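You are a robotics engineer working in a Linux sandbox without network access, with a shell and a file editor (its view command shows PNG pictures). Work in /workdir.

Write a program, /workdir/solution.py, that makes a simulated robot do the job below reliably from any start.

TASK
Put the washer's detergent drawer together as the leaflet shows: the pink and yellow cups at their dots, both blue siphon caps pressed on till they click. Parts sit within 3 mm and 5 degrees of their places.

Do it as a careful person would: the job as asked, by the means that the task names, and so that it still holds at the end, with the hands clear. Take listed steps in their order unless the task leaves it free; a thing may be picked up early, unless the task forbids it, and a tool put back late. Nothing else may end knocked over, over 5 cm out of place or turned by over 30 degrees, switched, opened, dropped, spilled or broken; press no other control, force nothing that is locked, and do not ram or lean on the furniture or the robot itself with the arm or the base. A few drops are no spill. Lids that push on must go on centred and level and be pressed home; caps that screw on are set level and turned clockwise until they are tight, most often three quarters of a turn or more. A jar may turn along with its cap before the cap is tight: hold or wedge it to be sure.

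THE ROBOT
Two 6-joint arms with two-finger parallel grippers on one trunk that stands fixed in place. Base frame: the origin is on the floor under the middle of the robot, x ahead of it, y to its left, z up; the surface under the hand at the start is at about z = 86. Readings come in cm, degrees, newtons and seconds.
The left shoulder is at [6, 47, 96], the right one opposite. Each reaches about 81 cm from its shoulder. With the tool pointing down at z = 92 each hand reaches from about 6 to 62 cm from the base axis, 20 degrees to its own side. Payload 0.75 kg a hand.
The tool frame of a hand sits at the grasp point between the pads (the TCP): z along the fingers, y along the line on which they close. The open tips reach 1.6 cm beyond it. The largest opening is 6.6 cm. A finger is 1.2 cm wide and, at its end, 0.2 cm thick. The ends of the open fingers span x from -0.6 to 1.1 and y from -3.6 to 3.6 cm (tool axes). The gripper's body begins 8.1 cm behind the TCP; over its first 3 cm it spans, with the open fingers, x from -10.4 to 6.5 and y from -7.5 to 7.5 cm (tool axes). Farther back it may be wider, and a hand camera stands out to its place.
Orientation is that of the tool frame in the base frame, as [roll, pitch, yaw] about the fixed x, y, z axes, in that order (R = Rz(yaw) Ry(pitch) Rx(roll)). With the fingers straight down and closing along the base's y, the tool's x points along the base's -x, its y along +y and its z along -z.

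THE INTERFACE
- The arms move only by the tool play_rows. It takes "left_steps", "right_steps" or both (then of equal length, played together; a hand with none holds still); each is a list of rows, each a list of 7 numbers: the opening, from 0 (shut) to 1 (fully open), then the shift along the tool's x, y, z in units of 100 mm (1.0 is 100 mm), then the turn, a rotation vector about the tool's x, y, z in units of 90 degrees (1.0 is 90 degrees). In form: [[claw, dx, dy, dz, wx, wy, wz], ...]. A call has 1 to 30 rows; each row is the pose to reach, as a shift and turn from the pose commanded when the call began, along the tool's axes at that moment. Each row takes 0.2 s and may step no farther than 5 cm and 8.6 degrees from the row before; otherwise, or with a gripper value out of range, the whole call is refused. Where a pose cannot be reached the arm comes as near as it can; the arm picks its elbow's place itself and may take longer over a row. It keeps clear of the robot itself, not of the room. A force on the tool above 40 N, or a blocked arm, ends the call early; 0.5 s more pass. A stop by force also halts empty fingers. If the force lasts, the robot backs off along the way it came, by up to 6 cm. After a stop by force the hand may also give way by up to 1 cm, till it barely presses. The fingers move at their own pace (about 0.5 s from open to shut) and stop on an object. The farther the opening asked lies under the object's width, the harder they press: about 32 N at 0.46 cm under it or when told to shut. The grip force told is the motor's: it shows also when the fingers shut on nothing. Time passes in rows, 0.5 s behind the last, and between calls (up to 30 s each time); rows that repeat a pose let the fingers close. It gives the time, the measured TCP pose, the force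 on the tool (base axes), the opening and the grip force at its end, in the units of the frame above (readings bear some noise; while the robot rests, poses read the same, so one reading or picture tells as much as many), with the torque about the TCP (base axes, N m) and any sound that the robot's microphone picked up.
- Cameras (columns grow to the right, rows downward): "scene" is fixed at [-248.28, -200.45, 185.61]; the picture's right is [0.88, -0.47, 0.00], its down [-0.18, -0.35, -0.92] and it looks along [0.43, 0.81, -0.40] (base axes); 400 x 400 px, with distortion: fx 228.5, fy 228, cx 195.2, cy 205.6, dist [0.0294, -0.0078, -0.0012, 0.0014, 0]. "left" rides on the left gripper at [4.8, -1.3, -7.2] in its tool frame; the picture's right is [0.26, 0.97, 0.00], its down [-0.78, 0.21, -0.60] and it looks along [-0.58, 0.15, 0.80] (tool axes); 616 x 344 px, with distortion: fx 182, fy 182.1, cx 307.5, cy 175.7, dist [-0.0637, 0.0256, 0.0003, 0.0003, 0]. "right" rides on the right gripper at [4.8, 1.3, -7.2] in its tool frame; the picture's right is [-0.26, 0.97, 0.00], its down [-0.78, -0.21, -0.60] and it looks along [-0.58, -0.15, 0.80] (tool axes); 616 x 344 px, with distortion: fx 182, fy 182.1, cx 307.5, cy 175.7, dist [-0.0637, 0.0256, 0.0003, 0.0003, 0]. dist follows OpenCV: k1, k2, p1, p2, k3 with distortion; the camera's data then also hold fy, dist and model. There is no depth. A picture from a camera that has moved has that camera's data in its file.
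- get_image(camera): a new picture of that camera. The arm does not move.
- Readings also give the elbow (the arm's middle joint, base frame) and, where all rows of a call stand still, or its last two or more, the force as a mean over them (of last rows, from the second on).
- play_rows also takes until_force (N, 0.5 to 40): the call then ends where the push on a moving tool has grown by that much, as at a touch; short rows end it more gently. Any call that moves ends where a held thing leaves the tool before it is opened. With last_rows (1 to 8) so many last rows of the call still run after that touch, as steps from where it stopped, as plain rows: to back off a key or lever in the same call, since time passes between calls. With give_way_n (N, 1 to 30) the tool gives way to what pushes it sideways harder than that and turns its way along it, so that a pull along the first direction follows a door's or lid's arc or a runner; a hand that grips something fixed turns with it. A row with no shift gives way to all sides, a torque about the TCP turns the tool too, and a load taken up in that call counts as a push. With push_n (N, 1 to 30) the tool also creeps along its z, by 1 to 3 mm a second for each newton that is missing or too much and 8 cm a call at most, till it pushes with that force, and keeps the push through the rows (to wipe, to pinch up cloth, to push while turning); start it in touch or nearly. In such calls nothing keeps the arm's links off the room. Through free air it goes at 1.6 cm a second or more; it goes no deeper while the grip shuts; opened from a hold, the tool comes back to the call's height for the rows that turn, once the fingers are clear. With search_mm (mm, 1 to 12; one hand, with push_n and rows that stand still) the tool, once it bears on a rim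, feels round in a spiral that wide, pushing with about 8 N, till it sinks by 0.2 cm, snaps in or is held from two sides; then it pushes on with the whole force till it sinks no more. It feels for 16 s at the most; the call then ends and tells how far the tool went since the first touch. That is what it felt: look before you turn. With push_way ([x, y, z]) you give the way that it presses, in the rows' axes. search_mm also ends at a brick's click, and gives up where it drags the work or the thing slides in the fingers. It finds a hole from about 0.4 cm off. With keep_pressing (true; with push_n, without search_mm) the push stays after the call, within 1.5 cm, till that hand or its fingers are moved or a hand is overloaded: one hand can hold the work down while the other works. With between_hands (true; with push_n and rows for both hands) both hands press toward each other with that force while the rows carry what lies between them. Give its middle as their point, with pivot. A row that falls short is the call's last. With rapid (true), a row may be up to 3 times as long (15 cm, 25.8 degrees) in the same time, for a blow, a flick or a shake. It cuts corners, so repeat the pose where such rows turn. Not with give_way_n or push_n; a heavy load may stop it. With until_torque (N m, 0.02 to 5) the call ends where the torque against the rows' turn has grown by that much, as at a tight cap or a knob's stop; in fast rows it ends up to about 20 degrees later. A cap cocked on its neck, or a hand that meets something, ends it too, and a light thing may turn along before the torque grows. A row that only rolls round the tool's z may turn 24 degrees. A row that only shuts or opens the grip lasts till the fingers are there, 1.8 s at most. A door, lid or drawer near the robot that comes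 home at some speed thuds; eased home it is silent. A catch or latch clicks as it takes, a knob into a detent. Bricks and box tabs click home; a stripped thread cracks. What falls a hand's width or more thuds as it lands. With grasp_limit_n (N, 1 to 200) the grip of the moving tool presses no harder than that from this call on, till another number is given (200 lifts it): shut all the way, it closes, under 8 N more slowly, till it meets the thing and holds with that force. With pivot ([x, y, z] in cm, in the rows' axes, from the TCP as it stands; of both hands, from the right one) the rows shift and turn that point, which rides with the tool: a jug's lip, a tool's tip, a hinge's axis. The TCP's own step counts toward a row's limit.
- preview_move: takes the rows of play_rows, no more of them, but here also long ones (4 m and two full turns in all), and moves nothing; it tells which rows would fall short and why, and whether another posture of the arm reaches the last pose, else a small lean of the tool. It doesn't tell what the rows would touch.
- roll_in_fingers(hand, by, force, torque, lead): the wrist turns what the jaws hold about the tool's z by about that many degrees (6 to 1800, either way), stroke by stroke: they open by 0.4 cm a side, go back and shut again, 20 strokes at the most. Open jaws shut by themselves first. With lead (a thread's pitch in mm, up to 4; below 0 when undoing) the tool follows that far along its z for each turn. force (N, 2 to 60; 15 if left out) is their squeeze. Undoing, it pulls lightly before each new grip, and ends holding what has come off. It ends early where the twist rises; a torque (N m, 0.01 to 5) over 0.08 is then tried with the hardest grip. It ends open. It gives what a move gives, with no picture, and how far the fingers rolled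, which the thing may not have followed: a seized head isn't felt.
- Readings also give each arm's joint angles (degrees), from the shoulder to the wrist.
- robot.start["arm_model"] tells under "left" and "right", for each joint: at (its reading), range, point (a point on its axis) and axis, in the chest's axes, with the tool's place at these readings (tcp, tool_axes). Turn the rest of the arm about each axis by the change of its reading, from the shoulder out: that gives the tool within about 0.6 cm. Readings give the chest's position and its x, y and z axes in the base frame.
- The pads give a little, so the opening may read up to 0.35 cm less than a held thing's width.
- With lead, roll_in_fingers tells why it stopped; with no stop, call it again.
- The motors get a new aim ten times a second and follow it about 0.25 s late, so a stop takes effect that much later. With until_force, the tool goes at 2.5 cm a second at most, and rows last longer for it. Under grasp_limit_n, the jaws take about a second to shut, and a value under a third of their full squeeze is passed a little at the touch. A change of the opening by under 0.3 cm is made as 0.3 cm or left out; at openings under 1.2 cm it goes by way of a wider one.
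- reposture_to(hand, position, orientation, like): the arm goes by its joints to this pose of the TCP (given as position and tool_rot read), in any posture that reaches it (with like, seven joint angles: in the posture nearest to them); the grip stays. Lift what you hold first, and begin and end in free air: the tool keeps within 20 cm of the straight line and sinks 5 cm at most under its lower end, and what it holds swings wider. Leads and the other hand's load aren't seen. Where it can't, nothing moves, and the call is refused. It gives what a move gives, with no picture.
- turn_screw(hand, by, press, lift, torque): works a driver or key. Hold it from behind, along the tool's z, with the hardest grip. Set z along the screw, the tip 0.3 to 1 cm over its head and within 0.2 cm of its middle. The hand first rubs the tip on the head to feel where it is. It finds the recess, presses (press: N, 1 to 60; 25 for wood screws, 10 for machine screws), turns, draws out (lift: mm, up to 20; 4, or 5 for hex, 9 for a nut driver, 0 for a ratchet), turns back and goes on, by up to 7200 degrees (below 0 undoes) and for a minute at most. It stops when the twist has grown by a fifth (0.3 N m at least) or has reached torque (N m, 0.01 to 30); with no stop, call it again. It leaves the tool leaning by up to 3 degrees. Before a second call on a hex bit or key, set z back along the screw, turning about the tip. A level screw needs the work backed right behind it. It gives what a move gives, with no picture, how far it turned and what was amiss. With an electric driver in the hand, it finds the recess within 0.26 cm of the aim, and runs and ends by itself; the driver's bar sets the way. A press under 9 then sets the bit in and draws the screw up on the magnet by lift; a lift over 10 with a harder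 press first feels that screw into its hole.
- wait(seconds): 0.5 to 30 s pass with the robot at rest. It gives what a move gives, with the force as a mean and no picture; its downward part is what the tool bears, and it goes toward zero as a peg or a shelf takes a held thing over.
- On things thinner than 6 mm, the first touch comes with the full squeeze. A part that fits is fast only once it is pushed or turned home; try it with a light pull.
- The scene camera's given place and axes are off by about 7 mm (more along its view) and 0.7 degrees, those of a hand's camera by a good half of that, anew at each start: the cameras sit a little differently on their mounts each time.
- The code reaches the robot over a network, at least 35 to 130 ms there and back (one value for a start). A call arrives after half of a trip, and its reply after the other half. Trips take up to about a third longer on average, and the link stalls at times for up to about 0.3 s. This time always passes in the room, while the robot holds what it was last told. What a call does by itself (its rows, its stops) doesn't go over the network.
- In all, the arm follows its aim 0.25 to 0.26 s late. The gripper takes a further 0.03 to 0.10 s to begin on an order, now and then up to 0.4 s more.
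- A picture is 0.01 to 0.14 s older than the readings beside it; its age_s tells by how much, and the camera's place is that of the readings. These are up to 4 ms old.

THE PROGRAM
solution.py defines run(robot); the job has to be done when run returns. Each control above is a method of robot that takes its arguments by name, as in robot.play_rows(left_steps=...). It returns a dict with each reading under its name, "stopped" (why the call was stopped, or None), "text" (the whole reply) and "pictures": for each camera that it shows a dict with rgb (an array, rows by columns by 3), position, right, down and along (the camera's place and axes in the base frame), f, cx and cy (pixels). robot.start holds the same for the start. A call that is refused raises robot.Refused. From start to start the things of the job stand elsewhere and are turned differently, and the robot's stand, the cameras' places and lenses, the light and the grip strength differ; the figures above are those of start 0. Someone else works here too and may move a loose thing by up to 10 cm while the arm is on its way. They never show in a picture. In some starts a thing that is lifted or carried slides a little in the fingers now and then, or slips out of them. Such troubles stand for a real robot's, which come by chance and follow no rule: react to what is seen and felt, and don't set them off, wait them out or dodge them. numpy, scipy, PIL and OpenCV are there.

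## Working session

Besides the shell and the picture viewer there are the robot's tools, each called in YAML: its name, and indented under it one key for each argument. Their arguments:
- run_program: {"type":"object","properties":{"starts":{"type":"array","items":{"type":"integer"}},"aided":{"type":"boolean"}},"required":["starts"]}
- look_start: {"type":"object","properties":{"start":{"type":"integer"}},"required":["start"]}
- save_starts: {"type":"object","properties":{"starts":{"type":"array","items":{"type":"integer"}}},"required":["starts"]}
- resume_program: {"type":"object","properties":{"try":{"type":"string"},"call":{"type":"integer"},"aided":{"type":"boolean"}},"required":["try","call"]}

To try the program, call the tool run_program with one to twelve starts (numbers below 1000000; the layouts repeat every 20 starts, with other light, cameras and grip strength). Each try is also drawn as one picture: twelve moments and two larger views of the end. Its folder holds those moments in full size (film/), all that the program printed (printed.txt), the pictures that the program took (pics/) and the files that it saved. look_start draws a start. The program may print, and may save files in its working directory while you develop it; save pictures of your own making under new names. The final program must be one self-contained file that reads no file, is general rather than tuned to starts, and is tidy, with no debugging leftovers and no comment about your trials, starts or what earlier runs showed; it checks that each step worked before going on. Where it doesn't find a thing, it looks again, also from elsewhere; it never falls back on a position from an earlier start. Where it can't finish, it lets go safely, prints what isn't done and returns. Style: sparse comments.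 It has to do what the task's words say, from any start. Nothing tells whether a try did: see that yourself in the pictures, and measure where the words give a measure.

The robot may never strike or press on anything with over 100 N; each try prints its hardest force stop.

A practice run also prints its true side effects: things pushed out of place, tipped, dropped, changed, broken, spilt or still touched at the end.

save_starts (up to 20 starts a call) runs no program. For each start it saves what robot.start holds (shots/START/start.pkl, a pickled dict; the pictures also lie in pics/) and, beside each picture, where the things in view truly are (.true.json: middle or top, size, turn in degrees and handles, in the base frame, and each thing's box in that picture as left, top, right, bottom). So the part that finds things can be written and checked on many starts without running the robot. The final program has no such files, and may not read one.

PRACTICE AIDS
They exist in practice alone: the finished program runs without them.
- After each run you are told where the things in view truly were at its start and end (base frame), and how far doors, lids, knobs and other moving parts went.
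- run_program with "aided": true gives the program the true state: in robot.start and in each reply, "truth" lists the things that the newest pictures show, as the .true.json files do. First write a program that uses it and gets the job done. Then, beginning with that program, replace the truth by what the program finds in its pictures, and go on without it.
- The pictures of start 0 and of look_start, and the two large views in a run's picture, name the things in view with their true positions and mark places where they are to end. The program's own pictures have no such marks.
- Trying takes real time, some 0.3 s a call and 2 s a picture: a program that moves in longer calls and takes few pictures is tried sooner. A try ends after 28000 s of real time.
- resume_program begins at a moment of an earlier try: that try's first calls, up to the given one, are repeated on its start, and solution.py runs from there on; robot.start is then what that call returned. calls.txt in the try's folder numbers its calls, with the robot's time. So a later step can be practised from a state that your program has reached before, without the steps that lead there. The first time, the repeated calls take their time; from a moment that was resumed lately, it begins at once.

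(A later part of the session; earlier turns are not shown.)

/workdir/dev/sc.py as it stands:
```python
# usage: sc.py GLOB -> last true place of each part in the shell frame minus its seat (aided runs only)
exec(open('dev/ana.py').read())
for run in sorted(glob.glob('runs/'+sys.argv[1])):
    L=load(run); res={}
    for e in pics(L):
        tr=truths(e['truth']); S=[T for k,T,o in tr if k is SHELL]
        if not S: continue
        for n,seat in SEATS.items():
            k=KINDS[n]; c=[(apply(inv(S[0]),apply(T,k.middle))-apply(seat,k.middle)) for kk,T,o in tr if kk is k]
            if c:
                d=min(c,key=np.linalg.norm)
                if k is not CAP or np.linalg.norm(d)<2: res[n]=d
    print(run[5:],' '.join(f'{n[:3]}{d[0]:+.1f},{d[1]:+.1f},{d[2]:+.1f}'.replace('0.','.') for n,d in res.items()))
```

run_program:
  starts: [63,67,53,54,55,56,57,58]
  aided: true

```text
start 63: the program ran to its end; ended at 632 s after 379 calls; force stops 0; side effects: none; picture: runs/025_start63/film.png
truly, at the start (base frame, cm): detergent drawer shell middle [43.2, 16.2, 88.6], turned -101.0 degrees; softener cup middle [27.5, 30.0, 87.7], turned 29.0 degrees; bleach cup middle [28.9, 19.0, 87.7], turned 61.0 degrees; liquid gate middle [31.5, -12.1, 89.4], turned -104.0 degrees; strainer plate middle [30.4, -16.6, 89.4], turned -104.0 degrees; cup cover middle [44.4, -12.0, 87.2], turned -91.0 degrees; front panel middle [37.9, -5.1, 89.5], turned 1.0 degrees; siphon cap middle [27.3, 4.0, 86.9], turned -110.0 degrees; siphon cap middle [28.7, -4.8, 86.9], turned 147.0 degrees; drying block middle [30.9, -14.4, 86.8], turned -104.0 degrees; bath thermometer middle [55.0, 30.6, 86.8], turned -90.0 degrees; denture middle [58.8, 12.2, 86.7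], turned -75.0 degrees; battery tester middle [57.0, -1.0, 87.9], turned -90.0 degrees; brush head middle [68.8, 20.0, 107.5], turned to -0.0 degrees (shut 0.0, open 360.0); top middle right bench drawer middle [44.0, 8.4, 71.1], slid to 0.0 (shut 0.0, open 36.8); electric toothbrush middle [70.0, 20.0, 97.2], turned -90.0 degrees
truly, at the end (base frame, cm): detergent drawer shell middle [43.2, 15.7, 88.6], turned -101.0 degrees; softener cup middle [47.2, 21.2, 88.1], turned 79.0 degrees; bleach cup middle [45.9, 14.3, 88.1], turned 79.0 degrees; liquid gate middle [40.5, 17.8, 89.4], turned -101.0 degrees; cup cover middle [46.6, 17.7, 91.7], turned -101.0 degrees; front panel middle [45.7, 28.8, 89.5], turned -100.0 degrees; siphon cap middle [47.2, 21.2, 89.0], turned 150.0 degrees; detergent drawer leaflet middle [39.4, -43.5, 99.3], turned -91.0 degrees; drying block middle [31.1, -14.3, 86.8], turned -104.0 degrees; water jug middle [58.6, 45.2, 94.0], turned -150.0 degrees; bath thermometer middle [55.0, 30.6, 86.8], turned -90.0 degrees; wet hairbrush middle [56.0, -30.1, 87.6], turned -84.0 degrees
truly, parts that move: brush head turns from 0 (shut) to 360 (open) degrees: -0 at the start, -0 to -0 on the way, -0 at the end; top middle right bench drawer slides from 0 (shut) to 368 (open) mm: 0 at the start, 0 to 0 on the way, 0 at the end; thermometer button slides from 0 (shut) to 4 (open) mm: -0 at the start, -0 to -0 on the way, -0 at the end; toothbrush button slides from 0 (shut) to 4 (open) mm: -0 at the start, -0 to -0 on the way, -0 at the end; top middle left bench drawer slides from 0 (shut) to 368 (open) mm: 0 at the start, 0 to 0 on the way, 0 at the end; top right bench drawer slides from 0 (shut) to 368 (open) mm: 0 at the start, 0 to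 0 on the way, 0 at the end
All parts are fitted.

start 67: the program ran to its end; ended at 563 s after 389 calls; force stops 0; side effects: none; picture: runs/025_start67/film.png
truly, at the start (base frame, cm): detergent drawer shell middle [44.0, 8.2, 88.6], turned 90.0 degrees; softener cup middle [43.3, 24.2, 87.7], turned -81.0 degrees; bleach cup middle [30.9, 8.8, 87.7], turned -106.0 degrees; liquid gate middle [29.0, -9.9, 89.4], turned -91.0 degrees; strainer plate middle [28.9, -14.5, 89.4], turned -91.0 degrees; cup cover middle [45.7, -17.5, 87.2], turned -90.0 degrees; front panel middle [38.5, -13.8, 89.5], turned 9.0 degrees; siphon cap middle [33.3, -1.6, 86.9], turned -61.0 degrees; siphon cap middle [27.2, -1.4, 86.9], turned 44.0 degrees; drying block middle [28.9, -12.2, 86.8], turned -91.0 degrees; battery tester middle [57.0, -6.0, 87.9], turned -90.0 degrees; detergent drawer leaflet middle [37.9, -48.3, 99.3], turned -89.0 degrees; dosing cup middle [64.0, -23.0, 88.0], turned -90.0 degrees; wet hairbrush middle [56.0, -35.1, 87.6], turned -84.0 degrees; denture middle [58.8, 7.2, 86.7], turned -75.0 degrees; bath thermometer middle [55.0, 25.6, 86.8], turned -90.0 degrees
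truly, at the end (base frame, cm): detergent drawer shell middle [42.7, 8.6, 88.6], turned 90.0 degrees; softener cup middle [39.9, 2.4, 88.1], turned 90.0 degrees; bleach cup middle [39.9, 9.5, 88.1], turned -90.0 degrees; liquid gate middle [45.7, 7.1, 89.4], turned -90.0 degrees; strainer plate middle [39.9, 17.9, 89.3], turned -90.0 degrees; cup cover middle [39.8, 5.9, 91.7], turned 90.0 degrees; front panel middle [42.7, -3.1, 89.5], turned 90.0 degrees; siphon cap middle [39.9, 9.5, 89.0], turned -151.0 degrees; detergent drawer leaflet middle [37.9, -48.3, 99.3], turned -89.0 degrees; drying block middle [28.9, -11.9, 86.8], turned -91.0 degrees; water jug middle [58.6, 40.2, 94.0], turned -150.0 degrees; wet hairbrush middle [56.0, -35.1, 87.6], turned -84.0 degrees
truly, parts that move: brush head turns from 0 (shut) to 360 (open) degrees: -0 at the start, -0 to -0 on the way, -0 at the end; thermometer button slides from 0 (shut) to 4 (open) mm: -0 at the start, -0 to -0 on the way, -0 at the end; top middle right bench drawer slides from 0 (shut) to 368 (open) mm: 0 at the start, 0 to 0 on the way, 0 at the end; toothbrush button slides from 0 (shut) to 4 (open) mm: -0 at the start, -0 to -0 on the way, -0 at the end; top right bench drawer slides from 0 (shut) to 368 (open) mm: 0 at the start, 0 to 0 on the way, 0 at the end
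All parts are fitted.

start 53: the program ran to its end; ended at 595 s after 383 calls; force stops 0; side effects: none; picture: runs/025_start53/film.png
truly, at the start (base frame, cm): detergent drawer shell middle [43.8, 8.4, 88.6], turned -94.0 degrees; softener cup middle [39.6, 24.5, 87.7], turned 80.0 degrees; bleach cup middle [31.3, 11.8, 87.7], turned -99.0 degrees; liquid gate middle [29.5, -19.0, 89.4], turned -95.0 degrees; strainer plate middle [29.1, -23.6, 89.4], turned -95.0 degrees; cup cover middle [45.6, -15.5, 87.2], turned -81.0 degrees; front panel middle [36.5, -17.1, 89.5], turned 6.0 degrees; siphon cap middle [32.3, 5.4, 86.9], turned -11.0 degrees; siphon cap middle [30.2, -10.2, 86.9], turned -59.0 degrees; drying block middle [29.3, -21.3, 86.8], turned -95.0 degrees; bath thermometer middle [55.0, 25.6, 86.8], turned -90.0 degrees; denture middle [58.8, 7.2, 86.7], turned -75.0 degrees; battery tester middle [57.0, -6.0, 87.9], turned -90.0 degrees; top middle right bench drawer middle [44.0, 3.4, 71.1], slid to 0.0 (shut 0.0, open 36.8); detergent drawer leaflet middle [38.5, -48.8, 99.3], turned -90.0 degrees; brush head middle [68.8, 15.0, 107.5], turned to -0.0 degrees (shut 0.0, open 360.0)
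truly, at the end (base frame, cm): detergent drawer shell middle [33.7, 3.3, 88.6], turned -3.0 degrees; softener cup middle [27.6, 6.4, 88.1], turned 177.0 degrees; bleach cup middle [34.6, 6.2, 88.1], turned -3.0 degrees; liquid gate middle [32.0, 0.4, 89.4], turned -3.0 degrees; strainer plate middle [43.0, 5.8, 89.3], turned -3.0 degrees; cup cover middle [31.1, 6.4, 91.7], turned -3.0 degrees; front panel middle [22.0, 3.9, 89.5], turned -3.0 degrees; siphon cap middle [34.6, 6.2, 89.0], turned -115.0 degrees; siphon cap middle [27.6, 6.4, 89.0], turned -97.0 degrees; detergent drawer leaflet middle [38.5, -48.8, 99.3], turned -90.0 degrees; drying block middle [29.3, -21.4, 86.8], turned -95.0 degrees; water jug middle [58.6, 40.2, 94.0], turned -150.0 degrees; wet hairbrush middle [56.0, -35.1, 87.6], turned -84.0 degrees; bath thermometer middle [55.0, 25.6, 86.8], turned -90.0 degrees
truly, parts that move: top middle right bench drawer slides from 0 (shut) to 368 (open) mm: 0 at the start, 0 to 0 on the way, 0 at the end; brush head turns from 0 (shut) to 360 (open) degrees: -0 at the start, -0 to -0 on the way, -0 at the end; thermometer button slides from 0 (shut) to 4 (open) mm: -0 at the start, -0 to -0 on the way, -0 at the end; toothbrush button slides from 0 (shut) to 4 (open) mm: -0 at the start, -0 to -0 on the way, -0 at the end; top right bench drawer slides from 0 (shut) to 368 (open) mm: 0 at the start, 0 to 0 on the way, 0 at the end
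All parts are fitted.

start 54: the program ran to its end; ended at 604 s after 364 calls; force stops 0; side effects: none; picture: runs/025_start54/film.png
truly, at the start (base frame, cm): detergent drawer shell middle [49.2, 5.9, 88.6], turned -91.0 degrees; softener cup middle [36.1, 19.3, 87.7], turned -11.0 degrees; bleach cup middle [32.6, 10.2, 87.7], turned 135.0 degrees; liquid gate middle [34.9, -16.0, 89.4], turned -89.0 degrees; strainer plate middle [35.0, -20.6, 89.4], turned -89.0 degrees; cup cover middle [50.7, -17.8, 87.2], turned -92.0 degrees; front panel middle [43.2, -18.1, 89.5], turned 6.0 degrees; siphon cap middle [35.2, 1.2, 86.9], turned -155.0 degrees; siphon cap middle [35.9, -8.6, 86.9], turned 49.0 degrees; drying block middle [34.9, -18.3, 86.8], turned -89.0 degrees; detergent drawer leaflet middle [43.8, -48.4, 99.3], turned -90.0 degrees; wet hairbrush middle [61.0, -35.1, 87.6], turned -84.0 degrees; battery tester middle [62.0, -6.0, 87.9], turned -90.0 degrees; dosing cup middle [69.0, -23.0, 88.0], turned -90.0 degrees; denture middle [63.8, 7.2, 86.7], turned -75.0 degrees; bath thermometer middle [60.0, 25.6, 86.8], turned -90.0 degrees
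truly, at the end (base frame, cm): detergent drawer shell middle [38.9, -3.3, 88.6], turned 12.0 degrees; softener cup middle [32.2, -1.8, 88.1], turned -168.0 degrees; bleach cup middle [39.1, -0.4, 88.1], turned -168.0 degrees; liquid gate middle [37.9, -6.5, 89.3], turned -168.0 degrees; cup cover middle [35.7, -1.0, 91.7], turned 12.0 degrees; front panel middle [27.3, -5.7, 89.5], turned 12.0 degrees; siphon cap middle [32.2, -1.8, 89.0], turned -21.0 degrees; siphon cap middle [39.1, -0.4, 89.0], turned -34.0 degrees; detergent drawer leaflet middle [43.8, -48.4, 99.3], turned -90.0 degrees; drying block middle [34.9, -18.4, 86.8], turned -89.0 degrees
truly, parts that move: top middle right bench drawer slides from 0 (shut) to 368 (open) mm: 0 at the start, 0 to 0 on the way, 0 at the end; thermometer button slides from 0 (shut) to 4 (open) mm: -0 at the start, -0 to -0 on the way, -0 at the end; toothbrush button slides from 0 (shut) to 4 (open) mm: -0 at the start, -0 to -0 on the way, -0 at the end; brush head turns from 0 (shut) to 360 (open) degrees: -0 at the start, -0 to -0 on the way, -0 at the end; top right bench drawer slides from 0 (shut) to 368 (open) mm: 0 at the start, 0 to 0 on the way, 0 at the end; next dose button slides from 0 (shut) to 4 (open) mm: -0 at the start, -0 to -0 on the way, -0 at the end
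All parts are fitted.

start 55: the program ran to its end; ended at 439 s after 308 calls; force stops 0; side effects: none; picture: runs/025_start55/film.png
truly, at the start (base frame, cm): detergent drawer shell middle [41.7, 14.0, 88.6], turned -86.0 degrees; softener cup middle [34.8, 31.1, 87.7], turned -52.0 degrees; bleach cup middle [29.8, 20.1, 87.7], turned -152.0 degrees; liquid gate middle [33.1, -11.1, 89.4], turned -102.0 degrees; strainer plate middle [32.2, -15.6, 89.4], turned -102.0 degrees; cup cover middle [52.0, -12.1, 87.2], turned -176.0 degrees; front panel middle [39.7, -9.3, 89.5], turned 178.0 degrees; siphon cap middle [29.0, 14.0, 87.8], turned -85.0 degrees; siphon cap middle [27.5, -0.1, 86.9], turned 113.0 degrees; drying block middle [32.7, -13.3, 86.8], turned -102.0 degrees; bath thermometer middle [55.0, 30.6, 86.8], turned -90.0 degrees; denture middle [58.8, 12.2, 86.7], turned -75.0 degrees; battery tester middle [57.0, -1.0, 87.9], turned -90.0 degrees; detergent drawer leaflet middle [36.0, -41.3, 99.3], turned -89.0 degrees; brush head middle [68.8, 20.0, 107.5], turned to -0.0 degrees (shut 0.0, open 360.0); top middle right bench drawer middle [44.0, 8.4, 71.1], slid to 0.0 (shut 0.0, open 36.8)
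truly, at the end (base frame, cm): detergent drawer shell middle [35.6, 5.6, 88.6], turned 51.0 degrees; softener cup middle [29.5, 2.6, 88.1], turned 51.0 degrees; bleach cup middle [33.8, 8.1, 88.1], turned 51.0 degrees; liquid gate middle [36.9, 2.5, 89.4], turned 51.0 degrees; strainer plate middle [39.2, 14.6, 89.3], turned -129.0 degrees; cup cover middle [31.7, 5.5, 91.7], turned -129.0 degrees; front panel middle [28.1, -3.5, 89.5], turned 51.0 degrees; siphon cap middle [33.8, 8.1, 89.0], turned -159.0 degrees; siphon cap middle [29.5, 2.6, 89.0], turned 63.0 degrees; detergent drawer leaflet middle [36.0, -41.3, 99.3], turned -89.0 degrees; drying block middle [32.6, -13.3, 86.8], turned -102.0 degrees; water jug middle [58.6, 45.2, 94.0], turned -150.0 degrees; bath thermometer middle [55.0, 30.6, 86.8], turned -90.0 degrees; wet hairbrush middle [56.0, -30.1, 87.6], turned -84.0 degrees
truly, parts that move: brush head turns from 0 (shut) to 360 (open) degrees: -0 at the start, -0 to -0 on the way, -0 at the end; top middle right bench drawer slides from 0 (shut) to 368 (open) mm: 0 at the start, 0 to 0 on the way, 0 at the end; thermometer button slides from 0 (shut) to 4 (open) mm: -0 at the start, -0 to -0 on the way, -0 at the end; top middle left bench drawer slides from 0 (shut) to 368 (open) mm: 0 at the start, 0 to 0 on the way, 0 at the end; toothbrush button slides from 0 (shut) to 4 (open) mm: -0 at the start, -0 to -0 on the way, -0 at the end; next dose button slides from 0 (shut) to 4 (open) mm: -0 at the start, -0 to -0 on the way, -0 at the end; top right bench drawer slides from 0 (shut) to 368 (open) mm: 0 at the start, 0 to 0 on the way, 0 at the end
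All parts are fitted.

start 56: the program ran to its end; ended at 478 s after 319 calls; force stops 0; side effects: none; picture: runs/025_start56/film.png
truly, at the start (base frame, cm): detergent drawer shell middle [42.8, 16.8, 88.6], turned -94.0 degrees; softener cup middle [30.7, 29.0, 87.7], turned -120.0 degrees; bleach cup middle [30.5, 13.6, 87.7], turned -90.0 degrees; liquid gate middle [32.0, -12.8, 89.4], turned -90.0 degrees; strainer plate middle [32.1, -17.4, 89.4], turned -90.0 degrees; cup cover middle [45.9, -11.4, 87.2], turned -92.0 degrees; front panel middle [39.1, -11.8, 89.5], turned 5.0 degrees; siphon cap middle [27.2, 3.0, 87.8], turned -98.0 degrees; siphon cap middle [32.8, -4.3, 86.9], turned -139.0 degrees; drying block middle [32.0, -15.1, 86.8], turned -90.0 degrees; bath thermometer middle [55.0, 30.6, 86.8], turned -90.0 degrees; battery tester middle [57.0, -1.0, 87.9], turned -90.0 degrees; denture middle [58.8, 12.2, 86.7], turned -75.0 degrees; brush head middle [68.8, 20.0, 107.5], turned to -0.0 degrees (shut 0.0, open 360.0); detergent drawer leaflet middle [38.4, -43.7, 99.3], turned -90.0 degrees; top middle right bench drawer middle [44.0, 8.4, 71.1], slid to 0.0 (shut 0.0, open 36.8)
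truly, at the end (base frame, cm): detergent drawer shell middle [30.3, 11.7, 88.6], turned 102.0 degrees; softener cup middle [28.8, 5.1, 88.1], turned 102.0 degrees; bleach cup middle [27.4, 12.0, 88.1], turned 101.0 degrees; liquid gate middle [33.5, 10.8, 89.4], turned -79.0 degrees; strainer plate middle [25.7, 20.2, 89.4], turned -79.0 degrees; cup cover middle [28.1, 8.6, 91.7], turned -78.0 degrees; front panel middle [32.6, 0.2, 89.5], turned 102.0 degrees; siphon cap middle [28.8, 5.1, 89.0], turned -167.0 degrees; siphon cap middle [27.4, 12.0, 89.0], turned 179.0 degrees; detergent drawer leaflet middle [38.4, -43.7, 99.3], turned -90.0 degrees; drying block middle [32.0, -15.2, 86.8], turned -89.0 degrees; water jug middle [58.6, 45.2, 94.0], turned -150.0 degrees; thermometer button middle [55.0, 26.2, 87.9], slid to -0.0 (shut 0.0, open 0.4); bath thermometer middle [55.0, 30.6, 86.8], turned -90.0 degrees; wet hairbrush middle [56.0, -30.1, 87.6], turned -84.0 degrees
truly, parts that move: brush head turns from 0 (shut) to 360 (open) degrees: -0 at the start, -0 to -0 on the way, -0 at the end; top middle right bench drawer slides from 0 (shut) to 368 (open) mm: 0 at the start, 0 to 0 on the way, 0 at the end; thermometer button slides from 0 (shut) to 4 (open) mm: -0 at the start, -0 to -0 on the way, -0 at the end; toothbrush button slides from 0 (shut) to 4 (open) mm: -0 at the start, -0 to -0 on the way, -0 at the end; top middle left bench drawer slides from 0 (shut) to 368 (open) mm: 0 at the start, 0 to 0 on the way, 0 at the end; top right bench drawer slides from 0 (shut) to 368 (open) mm: 0 at the start, 0 to 0 on the way, 0 at the end
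All parts are fitted.

start 57: the program ran to its end; ended at 591 s after 392 calls; force stops 0; side effects: none; picture: runs/025_start57/film.png
truly, at the start (base frame, cm): detergent drawer shell middle [44.8, 10.9, 88.6], turned -92.0 degrees; softener cup middle [37.8, 29.6, 87.7], turned 121.0 degrees; bleach cup middle [31.7, 14.1, 87.7], turned -71.0 degrees; liquid gate middle [29.9, -12.8, 89.4], turned -88.0 degrees; strainer plate middle [30.1, -17.4, 89.4], turned -88.0 degrees; cup cover middle [45.7, -12.5, 87.2], turned -90.0 degrees; front panel middle [38.5, -13.2, 89.5], turned 0.0 degrees; siphon cap middle [25.7, 5.1, 86.9], turned -179.0 degrees; siphon cap middle [31.1, -3.8, 86.9], turned 127.0 degrees; drying block middle [30.0, -15.1, 86.8], turned -88.0 degrees; detergent drawer leaflet middle [37.9, -43.4, 99.3], turned -86.0 degrees; battery tester middle [57.0, -1.0, 87.9], turned -90.0 degrees; denture middle [58.8, 12.2, 86.7], turned -75.0 degrees; bath thermometer middle [55.0, 30.6, 86.8], turned -90.0 degrees; top middle right bench drawer middle [44.0, 8.4, 71.1], slid to 0.0 (shut 0.0, open 36.8); wet hairbrush middle [56.0, -30.1, 87.6], turned -84.0 degrees
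truly, at the end (base frame, cm): detergent drawer shell middle [34.3, 9.1, 88.6], turned 43.0 degrees; softener cup middle [27.8, 6.9, 88.1], turned -137.0 degrees; bleach cup middle [32.9, 11.7, 88.1], turned 43.0 degrees; liquid gate middle [35.2, 5.8, 89.4], turned 43.0 degrees; strainer plate middle [39.1, 17.5, 89.3], turned 43.0 degrees; cup cover middle [30.4, 9.4, 91.7], turned -137.0 degrees; front panel middle [25.6, 1.0, 89.5], turned 43.0 degrees; siphon cap middle [32.9, 11.7, 89.0], turned 114.0 degrees; siphon cap middle [27.8, 6.9, 89.0], turned 44.0 degrees; detergent drawer leaflet middle [37.9, -43.4, 99.3], turned -86.0 degrees; drying block middle [30.0, -15.2, 86.8], turned -88.0 degrees; water jug middle [58.6, 45.2, 94.0], turned -150.0 degrees; thermometer button middle [55.0, 26.2, 87.9], slid to -0.0 (shut 0.0, open 0.4); bath thermometer middle [55.0, 30.6, 86.8], turned -90.0 degrees
truly, parts that move: top middle right bench drawer slides from 0 (shut) to 368 (open) mm: 0 at the start, 0 to 0 on the way, 0 at the end; brush head turns from 0 (shut) to 360 (open) degrees: -0 at the start, -0 to -0 on the way, -0 at the end; thermometer button slides from 0 (shut) to 4 (open) mm: -0 at the start, -0 to -0 on the way, -0 at the end; toothbrush button slides from 0 (shut) to 4 (open) mm: -0 at the start, -0 to -0 on the way, -0 at the end; top right bench drawer slides from 0 (shut) to 368 (open) mm: 0 at the start, 0 to 0 on the way, 0 at the end
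All parts are fitted.

start 58: the program ran to its end; ended at 556 s after 356 calls; force stops 0; side effects: none; picture: runs/025_start58/film.png
truly, at the start (base frame, cm): detergent drawer shell middle [48.8, 16.1, 88.6], turned -83.0 degrees; softener cup middle [37.7, 35.8, 87.7], turned -16.0 degrees; bleach cup middle [36.2, 19.6, 87.7], turned 89.0 degrees; liquid gate middle [35.4, -2.4, 89.4], turned -79.0 degrees; strainer plate middle [36.3, -6.9, 89.4], turned -79.0 degrees; cup cover middle [50.7, -7.5, 87.2], turned -90.0 degrees; front panel middle [43.4, -6.9, 89.5], turned -7.0 degrees; siphon cap middle [37.4, 9.6, 87.8], turned -73.0 degrees; siphon cap middle [34.4, 5.5, 86.9], turned 173.0 degrees; drying block middle [35.9, -4.7, 86.8], turned -79.0 degrees; bath thermometer middle [60.0, 35.6, 86.8], turned -90.0 degrees; denture middle [63.8, 17.2, 86.7], turned -75.0 degrees; detergent drawer leaflet middle [40.3, -38.6, 99.3], turned -92.0 degrees; brush head middle [73.8, 25.0, 107.5], turned to -0.0 degrees (shut 0.0, open 360.0); battery tester middle [62.0, 4.0, 87.9], turned -90.0 degrees; top middle right bench drawer middle [49.0, 13.4, 71.1], slid to 0.0 (shut 0.0, open 36.8)
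truly, at the end (base frame, cm): detergent drawer shell middle [48.2, 16.4, 88.6], turned -85.0 degrees; softener cup middle [50.5, 22.8, 88.1], turned 95.0 degrees; bleach cup middle [51.0, 15.8, 88.1], turned 95.0 degrees; liquid gate middle [45.0, 17.7, 89.4], turned -85.0 degrees; strainer plate middle [51.9, 7.5, 89.4], turned -85.0 degrees; cup cover middle [50.8, 19.3, 91.7], turned -85.0 degrees; front panel middle [47.1, 28.2, 89.5], turned -84.0 degrees; siphon cap middle [50.5, 22.8, 89.0], turned -21.0 degrees; siphon cap middle [51.0, 15.8, 89.0], turned -129.0 degrees; detergent drawer leaflet middle [40.3, -38.6, 99.3], turned -92.0 degrees
truly, parts that move: brush head turns from 0 (shut) to 360 (open) degrees: -0 at the start, -0 to -0 on the way, -0 at the end; top middle right bench drawer slides from 0 (shut) to 368 (open) mm: 0 at the start, 0 to 0 on the way, 0 at the end; toothbrush button slides from 0 (shut) to 4 (open) mm: -0 at the start, -0 to -0 on the way, -0 at the end; top middle left bench drawer slides from 0 (shut) to 368 (open) mm: 0 at the start, 0 to 0 on the way, 0 at the end; thermometer button slides from 0 (shut) to 4 (open) mm: -0 at the start, -0 to -0 on the way, -0 at the end; top right bench drawer slides from 0 (shut) to 368 (open) mm: 0 at the start, 0 to 0 on the way, 0 at the end
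All parts are fitted.
```

```bash
cd /workdir && export OMP_NUM_THREADS=1; python dev/sc.py 'runs/025_*' 2>&1 | cut -c1-260 | head -80; for d in runs/025_*; do echo $d $(grep -c 'snap' $d/notes.txt) $(grep -c TROUBLE $d/notes.txt); grep TROUBLE $d/notes.txt | cut -c1-160; done
```

```text
runs/025_start53 2 1
[155] TROUBLE the cap 2 is not where it was
runs/025_start54 2 0
runs/025_start55 2 0
runs/025_start56 2 0
runs/025_start57 2 1
[160] TROUBLE the cap 2 slipped out
runs/025_start58 2 2
[32] TROUBLE the pink slipped out
[46] TROUBLE the pink slipped out
runs/025_start63 2 2
[142] TROUBLE the cap 2 is not where it was
[264] TROUBLE the gate is not where it was
runs/025_start67 2 0
```

```bash
cd /workdir && cat src/o_job.py src/n_hands.py
```

```text
class Job(Hands):
    """Puts the parts into the shell in the leaflet's order."""

    def __init__(self, robot):
        super().__init__(robot)
        self.seats, self.done, self.released, self.clicked = dict(SEATS), [], set(), set()
        self.presses, self.troubles, self.doubts = [], [], {}
        self.penalty = {name: np.zeros((2, len(kind.grasps))) for name, kind in KINDS.items()}

    def planner(self):
        loose = {t.name: t.pose() for t in self.known() if t.name not in self.done}
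        seated = {name: self.things[name].local() for name in self.done}
        held = next((t.name for t in self.known() if t.carrier in self.arms), None)
        return Planner(self.arms, loose, seated, {n: T for n, T in self.seats.items() if n not in self.done}, self.field, self.penalty, held)

    def read_dots(self):
        """Learn from above the shell which dot has which colour."""
        shell, spots = self.shell, np.array([[x, CHANNEL, FLOOR] for x in DOTS])
        arm = self.inspect(apply(shell.pose(), spots.mean(0)), 21, -Z) or self.busy
        self.expect(arm, shell)

        def vote(T):
            uv = self.view.project(apply(inv(arm.camera()) @ T, spots[:, None] + [[0, 0, 0], X, -X, Y, -Y]))
            pink, yellow = [self.view.pick(self.view.tone[colour] * self.view.free, uv).mean(1) for colour in CUPS]
            return (pink - yellow) @ [1, -1]

        twin = shell.pose() @ SHELL.twins[0]
        note('DOTS', float(vote(shell.pose())), float(vote(twin)))
        if abs(vote(twin)) > abs(vote(shell.pose())) + 0.3:
            shell.rest(twin, 0.5, 2)
        if abs(vote(shell.pose())) < 0.3:
            shell.forget()
            raise Lost('the dots cannot be seen')
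        self.dots, shell.sided = list(CUPS)[::int(np.sign(vote(shell.pose())))], True
        self.seats.update({colour: shift(spot) for colour, spot in zip(self.dots, spots)})

    def orient(self, cap):
        """Look at an end of a lying cap, to learn which one is open."""
        for end in sorted((1, -1), key=lambda end: end * cap.pose()[0, 2]):
            arm = self.inspect(cap.middle(), 13, -end * cap.pose()[:3, 2] - 1.1 * Z)
            if arm:
                self.expect(arm, cap)
                T = inv(arm.camera()) @ cap.pose() @ shift((1 + end) * 1.85 * Z)
                ring = np.array([rot(Z, a)[:, 0] for a in range(0, 360, 20)])
                inner, outer = [np.median(self.view.pick(self.view.smooth.mean(2), self.view.project(apply(T, r * ring))[None])) for r in (0.3, 0.78)]
                facing = angle(end * T[:3, 2], -T[:3, 3])
                note('END', cap.name, end, facing, float(inner / outer))
                if facing < 68:
                    if (inner < 0.8 * outer) == (end > 0):
                        cap.rest(cap.pose() @ shift(3.7 * Z) @ pose(rot(Y, 180)), 0.2, 2)
                    cap.sided = True
                    return

    def sits(self, part):
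        """Look whether a part is in its seat; in doubt, look again from better places."""
        arm, seat, scores = self.busy, self.seats[part.name], []
        for again in (None, [0.3, 0, -1], [0.3, 0.6, -1], [0.3, -0.6, -1]):
            if again:
                part.doubt(*part.jolt())
                arm = self.inspect(part.middle(), 16, again) or arm
            seen, = self.expect(arm, self.shell)
            score = self.look(arm, part)[0] or 0
            scores.append(score)
            miss = log6(inv(seat @ part.kind.nearest(seat, part.local())) @ part.local())
            limits = [0.5, 0.5, 0.6, 7.5, 7.5, 360] if part.kind is CAP else [0.3] * 3 + [2.7 if part.kind is COVER else 4.5] * 3
            seated = rate(self.view, part.kind, inv(arm.camera()) @ self.shell.pose() @ seat, spread(0.08, 0.08, 0.08, 0.5, 0.5, 0.6),
                          self.screens(arm, part))[0]
            note('SITS', part.name, score, miss, float(seated))
            clear = score > GOOD or len(scores) > 2 and min(scores) > FAIR
            if clear and (seen or again) and ((np.abs(miss) < limits).all() or again and seated > 0.78 * score):
                part.put(shift([np.clip((part.local() - seat)[0, 3], -0.1, 0.1), 0, 0]) @ seat, self.shell, 0.07, 0.04, 0.04, 0.4, 0.4, 0.6)
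                return True
        if not clear:
            part.upset()
            part.forget()
            raise Lost(f'the {part.name} is not in its seat')
        return False

    def place(self, part):
        """Do the next pick and place that brings a part nearer to its seat."""
        lying = part.kind is CAP and not part.carrier and tipped(part.pose()) > 45
        if lying and not part.sided:
            self.orient(part)
        mover, way, spot = self.planner().choose(part.name, blind=lying and not part.sided)
        note('PLAN', part.name, mover, way.cost, way.arm.side, way.grasp.tilt, way.grasp.width, None if spot is None else spot[:2, 3])
        try:
            self.move(self.things[mover], way, spot)
        except Trouble as trouble:
            alike = [g.width == way.grasp.width and abs(g.tilt - way.grasp.tilt) <= 10 for g in KINDS[mover].grasps]
            self.penalty[mover][self.arms.index(way.arm)] += (1.5 if isinstance(trouble, Lost) else 5) * np.array(alike)
            raise

    def move(self, thing, way, spot):
        arm = way.arm
        if thing.carrier is not arm:
            self.take(thing, way)
            self.released.discard(thing.name)
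            self.clicked.discard(thing.name)
            if thing is self.shell:
                return self.slide(arm, spot)
            self.lift(arm, 3)
            self.look(arm, thing)
        if spot is not None:
            return self.set_down(arm, thing, spot)
        base = self.things[self.dots[thing.name == 'cap 2']] if thing.kind is CAP else self.shell
        seat, clicks = self.seats[thing.name], arm.clicks
        self.fit_in(arm, thing, base, seat if base is self.shell else shift((seat[2, 3] - FLOOR) * Z))
        self.released.add(thing.name)
        if arm.clicks > clicks:
            self.clicked.add(thing.name)

    def advance(self, part):
        """One step toward having a part in its seat."""
        shell = self.shell
        for thing in dict.fromkeys((shell, *self.things.values())):
            if thing.base is None and (thing.last is not None or thing in (part, shell)) and not self.locate(thing):
                if thing is part and part.name in self.released:
                    part.put(self.seats[part.name], shell, 0.1, 0.1, 0.1, 1, 1, 1)
                    self.doubts[part.name] = 'could not be seen in its seat'
                elif thing in (part, shell):
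                    thing.upset()
                    raise Trouble(f'the {thing.name} cannot be found')
                thing.last = None
        if not self.dots:
            self.read_dots()
        elif part.carrier is not shell or part.name not in self.doubts and not self.sits(part):
            self.place(part)
        elif part.kind is CAP and part.name not in self.clicked and self.presses.count(part.name) < 3:
            if self.press(part):
                self.clicked.add(part.name)
            self.presses.append(part.name)
        else:
            if part.kind is CAP and part.name not in self.clicked:
                self.doubts[part.name] = 'was pressed, but not heard to click'
            self.done.append(part.name)

    def recover(self):
        """Bring the working hand to a state from which any step can start."""
        arm = self.busy
        if arm is None:
            return
        thing = self.held(arm)
        if thing and (thing is self.shell or arm.empty()):
            thing.upset()
            thing.forget()
            arm.grasp = None
        if not arm.grasp and arm.opening < min(6, arm.width + 0.3):
            arm.fingers(arm.width + 1)
        rise = BENCH + 13 - arm.pose()[2, 3]
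        if rise > 2:
            with suppress(Trouble):
                self.lift(arm, rise)

    def install(self, part):
        for attempt in range(24):
            if attempt % 8 == 7 and part.found() and not part.carrier:
                part.forget()
            mark('next ' + part.name)
            try:
                self.advance(part)
            except Trouble as trouble:
                note('TROUBLE', trouble)
                self.troubles.append(str(trouble))
                self.recover()
            if part.name in self.done or len(self.troubles) > 20:
                break
        return part.name in self.done

    def leave(self):
        """Put down whatever is still held, and take the hands away."""
        for arm in self.arms:
            for _ in range(3):
                with suppress(Trouble):
                    if self.held(arm):
                        thing = self.held(arm)
                        self.set_down(arm, thing, self.planner().aside(thing.name)[2])
        for _ in range(3):
            with suppress(Trouble):
                self.recover()
                self.park()

    def work(self):
        try:
            self.survey()
            all(self.install(self.things[name]) for name in SEATS)
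        except Trouble as trouble:
            self.troubles.append(str(trouble))
        self.leave()
        for name, doubt in self.doubts.items():
            print(f'The {name} {doubt}.')
        left = [name for name in SEATS if name not in self.done]
        if left:
            print('Not done:', ', '.join(left) + '.', *[f'Last trouble: {text}.' for text in self.troubles[-1:]])
        elif not self.doubts:
            print('All parts are fitted.')


class Hands(Crew):
    """Picks things up, puts them down and fits them into the shell."""

    def hover(self, arm, tool, rises):
        """Go above a tool pose, by the first of the rises that leaves room."""
        scene, load = self.scene(), self.load(arm)
        postures = [q for q in (raised(arm.chain, tool, rise) for rise in rises) if q is not None]
        if not postures:
            raise Trouble('a pose is out of reach')
        self.travel(arm, max(postures, key=lambda q: min(0.8, *scene.room(arm.chain, q, arm.span(), load))))

    def take(self, thing, way):
        arm, grasp, kind = way.arm, way.grasp, thing.kind
        grip = inv(thing.pose()) @ way.tools[0]
        arm.opening = 6.6
        self.hover(arm, way.tools[0], (6, 8, 11))
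        self.expect(arm, thing)
        scene, q = self.scene(), arm.chain.ik(thing.pose() @ grip)
        if q is None:
            raise Trouble('a pose is out of reach')
        arm.opening = max(np.minimum(6.6, grasp.width + np.array([kind.slack, 1.3, NARROW])), key=lambda o: min(0.25, scene.room(arm.chain, q, o)[0]))
        arm.line(shift(2.3 * Z) @ thing.pose() @ grip, stride=1.5)
        self.expect(arm, thing)
        for _ in range(3):
            arm.line(thing.pose() @ grip, stride=0.7)
            self.look(arm, thing)
            note('grip miss', log6(inv(thing.pose() @ grip) @ arm.pose()))
            if np.abs(log6(inv(thing.pose() @ grip) @ arm.pose())[:3]).max() < 0.2:
                break
        before = inv(arm.pose()) @ thing.pose()
        arm.fingers(0, grasp_limit_n=kind.force)
        note('width', arm.width, grasp.width, arm.reply[arm.side + '_grip_force'])
        if not -0.5 < arm.width - grasp.width < 0.6:
            thing.doubt(*thing.jolt())
            thing.upset()
            raise Lost(f'the grip on the {thing.name} missed')
        ideal = inv(grasp.tool) @ kind.nearest(inv(grasp.tool), before)
        slip = log6(shift(-PAD) @ before @ inv(ideal) @ shift(PAD)) * [1, 0, 1, 0, 1, 0]
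        thing.put(shift(PAD) @ exp6(slip) @ shift(-PAD) @ ideal, arm, 0.08, 0.04, 0.08, 0.7, 1.2, 0.7)
        arm.grasp, thing.fallen = grasp, False

    def lift(self, arm, rise):
        q = raised(arm.chain, arm.pose(), rise)
        if q is None:
            raise Trouble('a pose is out of reach')
        arm.line(shift(1.5 * Z) @ arm.pose(), arm.chain.fk(q), stride=1.2)
        self.check_grip(arm)

    def steer(self, arm, thing, *poses, **options):
        """Move the held thing through poses."""
        went = arm.line(*[T @ inv(thing.local()) for T in poses], **options)
        self.check_grip(arm)
        return went

    def carry(self, arm, thing, T, rise, rises):
        """Take the held thing above T; gives its turn about T that suits the arm."""
        way = best_way(Holds([arm], thing.kind, T, rise, False, self.scene(), [arm.grasp]))
        if way.cost == np.inf:
            raise Trouble(f'the {thing.name} cannot be put there')
        turn = thing.kind.nearest(T, way.tools[0] @ thing.local())
        self.hover(arm, T @ turn @ inv(thing.local()), rises)
        thing.doubt(0.06, 0.01, 0.08, 0.2, 1, 0.2)
        return turn

    def release(self, arm):
        width, arm.grasp = arm.width, None
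        arm.fingers(width + RELEASE + 0.1)

    def set_down(self, arm, thing, spot):
        T = spot @ self.carry(arm, thing, spot, 3, (3, 5))
        self.look(arm, thing)
        self.steer(arm, thing, shift(0.1 * Z) @ T, stride=0.7, free=False)
        T, hooked = thing.pose(), arm.grasp.fee
        self.release(arm)
        thing.rest(T, 0.3, 10 if thing.kind is CAP else 3)
        thing.upset()
        arm.fingers(arm.opening + 0.5)
        if hooked:
            arm.line(arm.pose() @ shift(-2 * Z))
        self.lift(arm, 5)
        self.expect(arm, thing)

    def slide(self, arm, spot):
        shell = self.shell
        self.steer(arm, shell, *shift(0.25 * Z) @ sweep(shell.pose(), spot), spot, stride=1.5, free=False)
        T = shell.pose()
        self.release(arm)
        shell.rest(T, 0.3, 2)
        self.lift(arm, 6)
        self.expect(arm, shell)

    def insert(self, arm, thing, base, seat, side, nudge):
        """Lower a thing into its seat on base: one edge dips in first and finds its wall, the rest follows as it levels."""
        travel, lean, nod, aside, stops, enough, shy, rails = ENTRIES[thing.kind]
        slant = np.array([np.sign(nod) * side, side, 0]) * aside

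        def go(*steps, touching=True):
            poses = [shift(seat[:3, 3] + push * slant + height * Z + (nudge + shy * X) * (height > travel - 1)) @
                     pose(rot([-lean, nod, 0], side * tilt) @ seat[:3, :3]) for height, push, tilt in steps]
            went = self.steer(arm, thing, *[base.pose() @ T for T in poses], stride=0.3 if len(steps) > 1 else 0.6, free=not touching,
                              **{'until_force': 18} if touching else {})
            if touching:
                self.shell.doubt(0.1, 0.1, 0, 0, 0, 0.7)
                thing.doubt(0.04, 0.01, 0.04, 0.3, 1, 0.3)
            self.look(arm, *dict.fromkeys((self.shell, base, thing)))
            if rails:
                self.track(arm, self.view, self.things['cover'])
            miss = (inv(base.pose()) @ thing.pose() - poses[-1])[:3, 3]
            note('GO', thing.name, np.array(steps[-1]), 'miss', miss, log6(inv(base.pose()) @ thing.pose() @ inv(poses[-1]))[3:], 'F', arm.reply[arm.side + '_wrist_force'][2])
            return miss if went else miss + 9 * Z

        def passed(steps):
            height = steps[-1][0]
            for _ in range(3 if rails and height == travel else 1):
                astray, _, short = go(*steps)
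                if abs(astray) < 0.17 or short > 0.38:
                    break
            if rails and height > 0 and abs(astray) > 0.45:
                return False
            if rails and 0.6 < short < travel - 1 and height == 0:
                short = go((-0.8, 0, 0))[2] - 0.8
            return short < (0.38 if height else enough) or rails and height > 0 and height + short < travel - 1

        for _ in range(4):
            if (np.abs(go((travel + 0.55 + (0.08 if shy else 0.04) * lean, -1, 1), touching=False)) < [0.12, 0.14, 0.4]).all():
                break
        stages = [[(height, 0, 0)] for height in (*stops, 0)]
        if lean:
            depth = max(travel - 0.9, 0)
            stages = [[(travel, -1, 1)], [(travel - 0.05, 0.6, 1), ((travel + depth) / 2, 0.8, 0.5), (depth, 0.9, 0)], *stages]
        if all(map(passed, stages)):
            return True
        self.steer(arm, thing, shift((BENCH + seat[2, 3] + travel + 1 - thing.pose()[2, 3] + FLOOR) * Z) @ thing.pose(), free=False)
        thing.doubt(*np.multiply(0.6, thing.jolt()))
        self.shell.doubt(0.2, 0.2, 0, 0, 0, 1)
        self.look(arm, self.shell, thing)
        return False

    def fit_in(self, arm, thing, base, seat):
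        shell = self.shell
        seat = seat @ self.carry(arm, thing, base.pose() @ seat, 6, BENCH + RIM_HEIGHT - (base.pose() @ seat)[2, 3] + np.array([2, 3.5, 5]))
        self.expect(arm, shell)
        self.look(arm, *dict.fromkeys((base, thing)))
        mark('above ' + thing.name)
        tool = base.pose() @ seat @ inv(thing.local())
        side = np.sign(-tool[:3, 2] @ base.pose()[:3, 1] + 1e-6)
        lean, nod = ENTRIES[thing.kind][1:3]
        leant = [base.pose() @ shift(seat[:3, 3] + 6 * Z) @ pose(rot([-lean, nod, 0], s) @ seat[:3, :3]) @ inv(thing.local()) for s in (side, -side)]
        strain = arm.chain.strain(arm.chain.solve(np.array(leant)))
        sides = [s for s, cost in zip((side, -side), strain) if cost <= strain.min() + 2]
        unsure = unit(tool[:3, 0] @ base.pose()[:3, :3] * [1, 1, 0]) if thing.kind is CAP else X
        if not any(self.insert(arm, thing, base, seat, side, step * unsure) for side, step in zip(sides * 4, (0, 0, 0.15, -0.15))):
            raise Trouble(f'the {thing.name} does not go in')
        self.release(arm)
        thing.put(inv(shell.pose()) @ base.pose() @ seat, shell, 0.12, 0.12, 0.3, 2, 2, 1.5)
        shell.doubt(0.05, 0.05, 0, 0, 0, 0.3)
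        self.lift(arm, 4.5)

    def press(self, thing):
        """Press a cap home with the shut fingertips; tells whether it clicked."""
        scene, top = self.scene(), apply(thing.pose(), 3.7 * Z)
        aims = [(tilt, aimed(yaw, tilt, top) @ shift([-0.39 - 0.04 * min(tilt, 10), 0, -1.6])) for yaw in range(0, 360, 15) for tilt in range(0, 36, 5)]
        options = [(arm.chain.strain(q) + (tilt / 20) ** 2 + 0.5 * (arm is not self.busy), arm, T, q)
                   for arm in self.arms for (tilt, T), q in zip(aims, arm.chain.solve(np.array([T for _, T in aims])))]
        for cost, arm, tool, q in sorted(options, key=first):
            if cost == np.inf:
                raise Trouble(f'the {thing.name} is out of reach')
            if scene.room(arm.chain, q, 0)[1] > 1.5:
                break
        note('press', arm.side, cost, tipped(tool @ pose(rot(X, 180))))
        arm.opening = 3.5
        self.hover(arm, tool, (2.5, 4))
        self.expect(arm, self.shell)
        self.look(arm, thing)
        tool = shift(apply(thing.pose(), 3.7 * Z) - top) @ tool
        arm.opening, clicks = 0, arm.clicks
        arm.line(shift(Z) @ tool, hold=3)
        if arm.line(shift(-0.1 * Z) @ tool, stride=0.4, free=False):
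            note('touch', arm.reading[:3, 3], np.array(arm.reply[arm.side + '_wrist_force']))
            arm.bear_down(20, 28, 34)
        self.lift(arm, 3)
        arm.fingers(4)
        self.shell.doubt(0.4, 0.4, 0, 0, 0, 1.5)
        self.look(arm, self.shell, thing)
        return arm.clicks > clicks
```

```bash
cd /workdir && export OMP_NUM_THREADS=1; cat dev/sc.py; python dev/sc.py '025_*' 2>&1 | cut -c1-260 | head -80
```

```text
# usage: sc.py GLOB -> last true place of each part in the shell frame minus its seat (aided runs only)
exec(open('dev/ana.py').read())
for run in sorted(glob.glob('runs/'+sys.argv[1])):
    L=load(run); res={}
    for e in pics(L):
        tr=truths(e['truth']); S=[T for k,T,o in tr if k is SHELL]
        if not S: continue
        for n,seat in SEATS.items():
            k=KINDS[n]; c=[(apply(inv(S[0]),apply(T,k.middle))-apply(seat,k.middle)) for kk,T,o in tr if kk is k]
            if c:
                d=min(c,key=np.linalg.norm)
                if k is not CAP or np.linalg.norm(d)<2: res[n]=d
    print(run[5:],' '.join(f'{n[:3]}{d[0]:+.1f},{d[1]:+.1f},{d[2]:+.1f}'.replace('0.','.') for n,d in res.items()))
025_start53 pin-.1,-.1,+.1 yel-.1,+.1,+.1 cov-.1,+.1,+.0 gat-.0,+.0,+.1 str+.0,+.1,+.1 pan+.0,-.0,+.0 cap-.1,-.1,-.2 cap-.1,+.1,-.2
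025_start54 pin-.1,+.0,+.1 yel-.1,-.1,+.1 cov-.0,+.1,+.0 gat-.1,+.1,+.1 str+.0,-.1,+.1 pan-.1,+.1,+.0 cap-.1,+.0,-.2 cap-.1,-.1,-.2
025_start55 pin-.0,+.0,+.1 yel-.0,+.1,+.1 cov+.1,+.1,+.0 gat-.1,+.0,+.1 str+.1,+.0,+.1 pan-.0,+.1,+.0 cap-.0,+.0,-.2 cap-.0,+.1,-.2
025_start56 pin+.0,-.0,+.1 yel+.0,-.1,+.1 cov+.1,-.1,+.0 gat-.0,+.1,+.1 str+.1,-.1,+.1 pan+.0,+.1,+.0 cap+.0,-.0,-.2 cap+.0,-.1,-.2
025_start57 pin-.1,-.0,+.1 yel-.1,+.0,+.1 cov+.0,+.0,+.0 gat-.1,-.0,+.1 str+.1,+.0,+.1 pan-.1,+.0,+.0 cap-.1,-.0,-.2 cap-.1,+.0,-.2
025_start58 pin-.0,-.0,+.1 yel-.0,-.1,+.1 cov-.0,-.0,+.0 gat-.1,-.1,+.1 str+.0,+.1,+.1 pan-.1,-.1,+.0 cap-.0,-.0,-.2 cap-.0,-.1,-.2
025_start63 pin-.0,+.0,+.1 yel+.0,+.1,+.1 cov+.0,+.1,+.0 gat-.0,-.1,+.1 str+.2,+.1,+.1 pan-1.6,-.0,+.0 cap-.0,+.0,-.2 cap+.0,+.1,-.2
025_start67 pin-.0,-.0,+.1 yel+.1,-.0,+.1 cov-.0,+.1,+.0 gat+.0,+.0,+.1 str+.2,-.0,+.1 pan+.1,+.0,+.0 cap-.0,-.0,-.2 cap+.1,-.0,-.2
```

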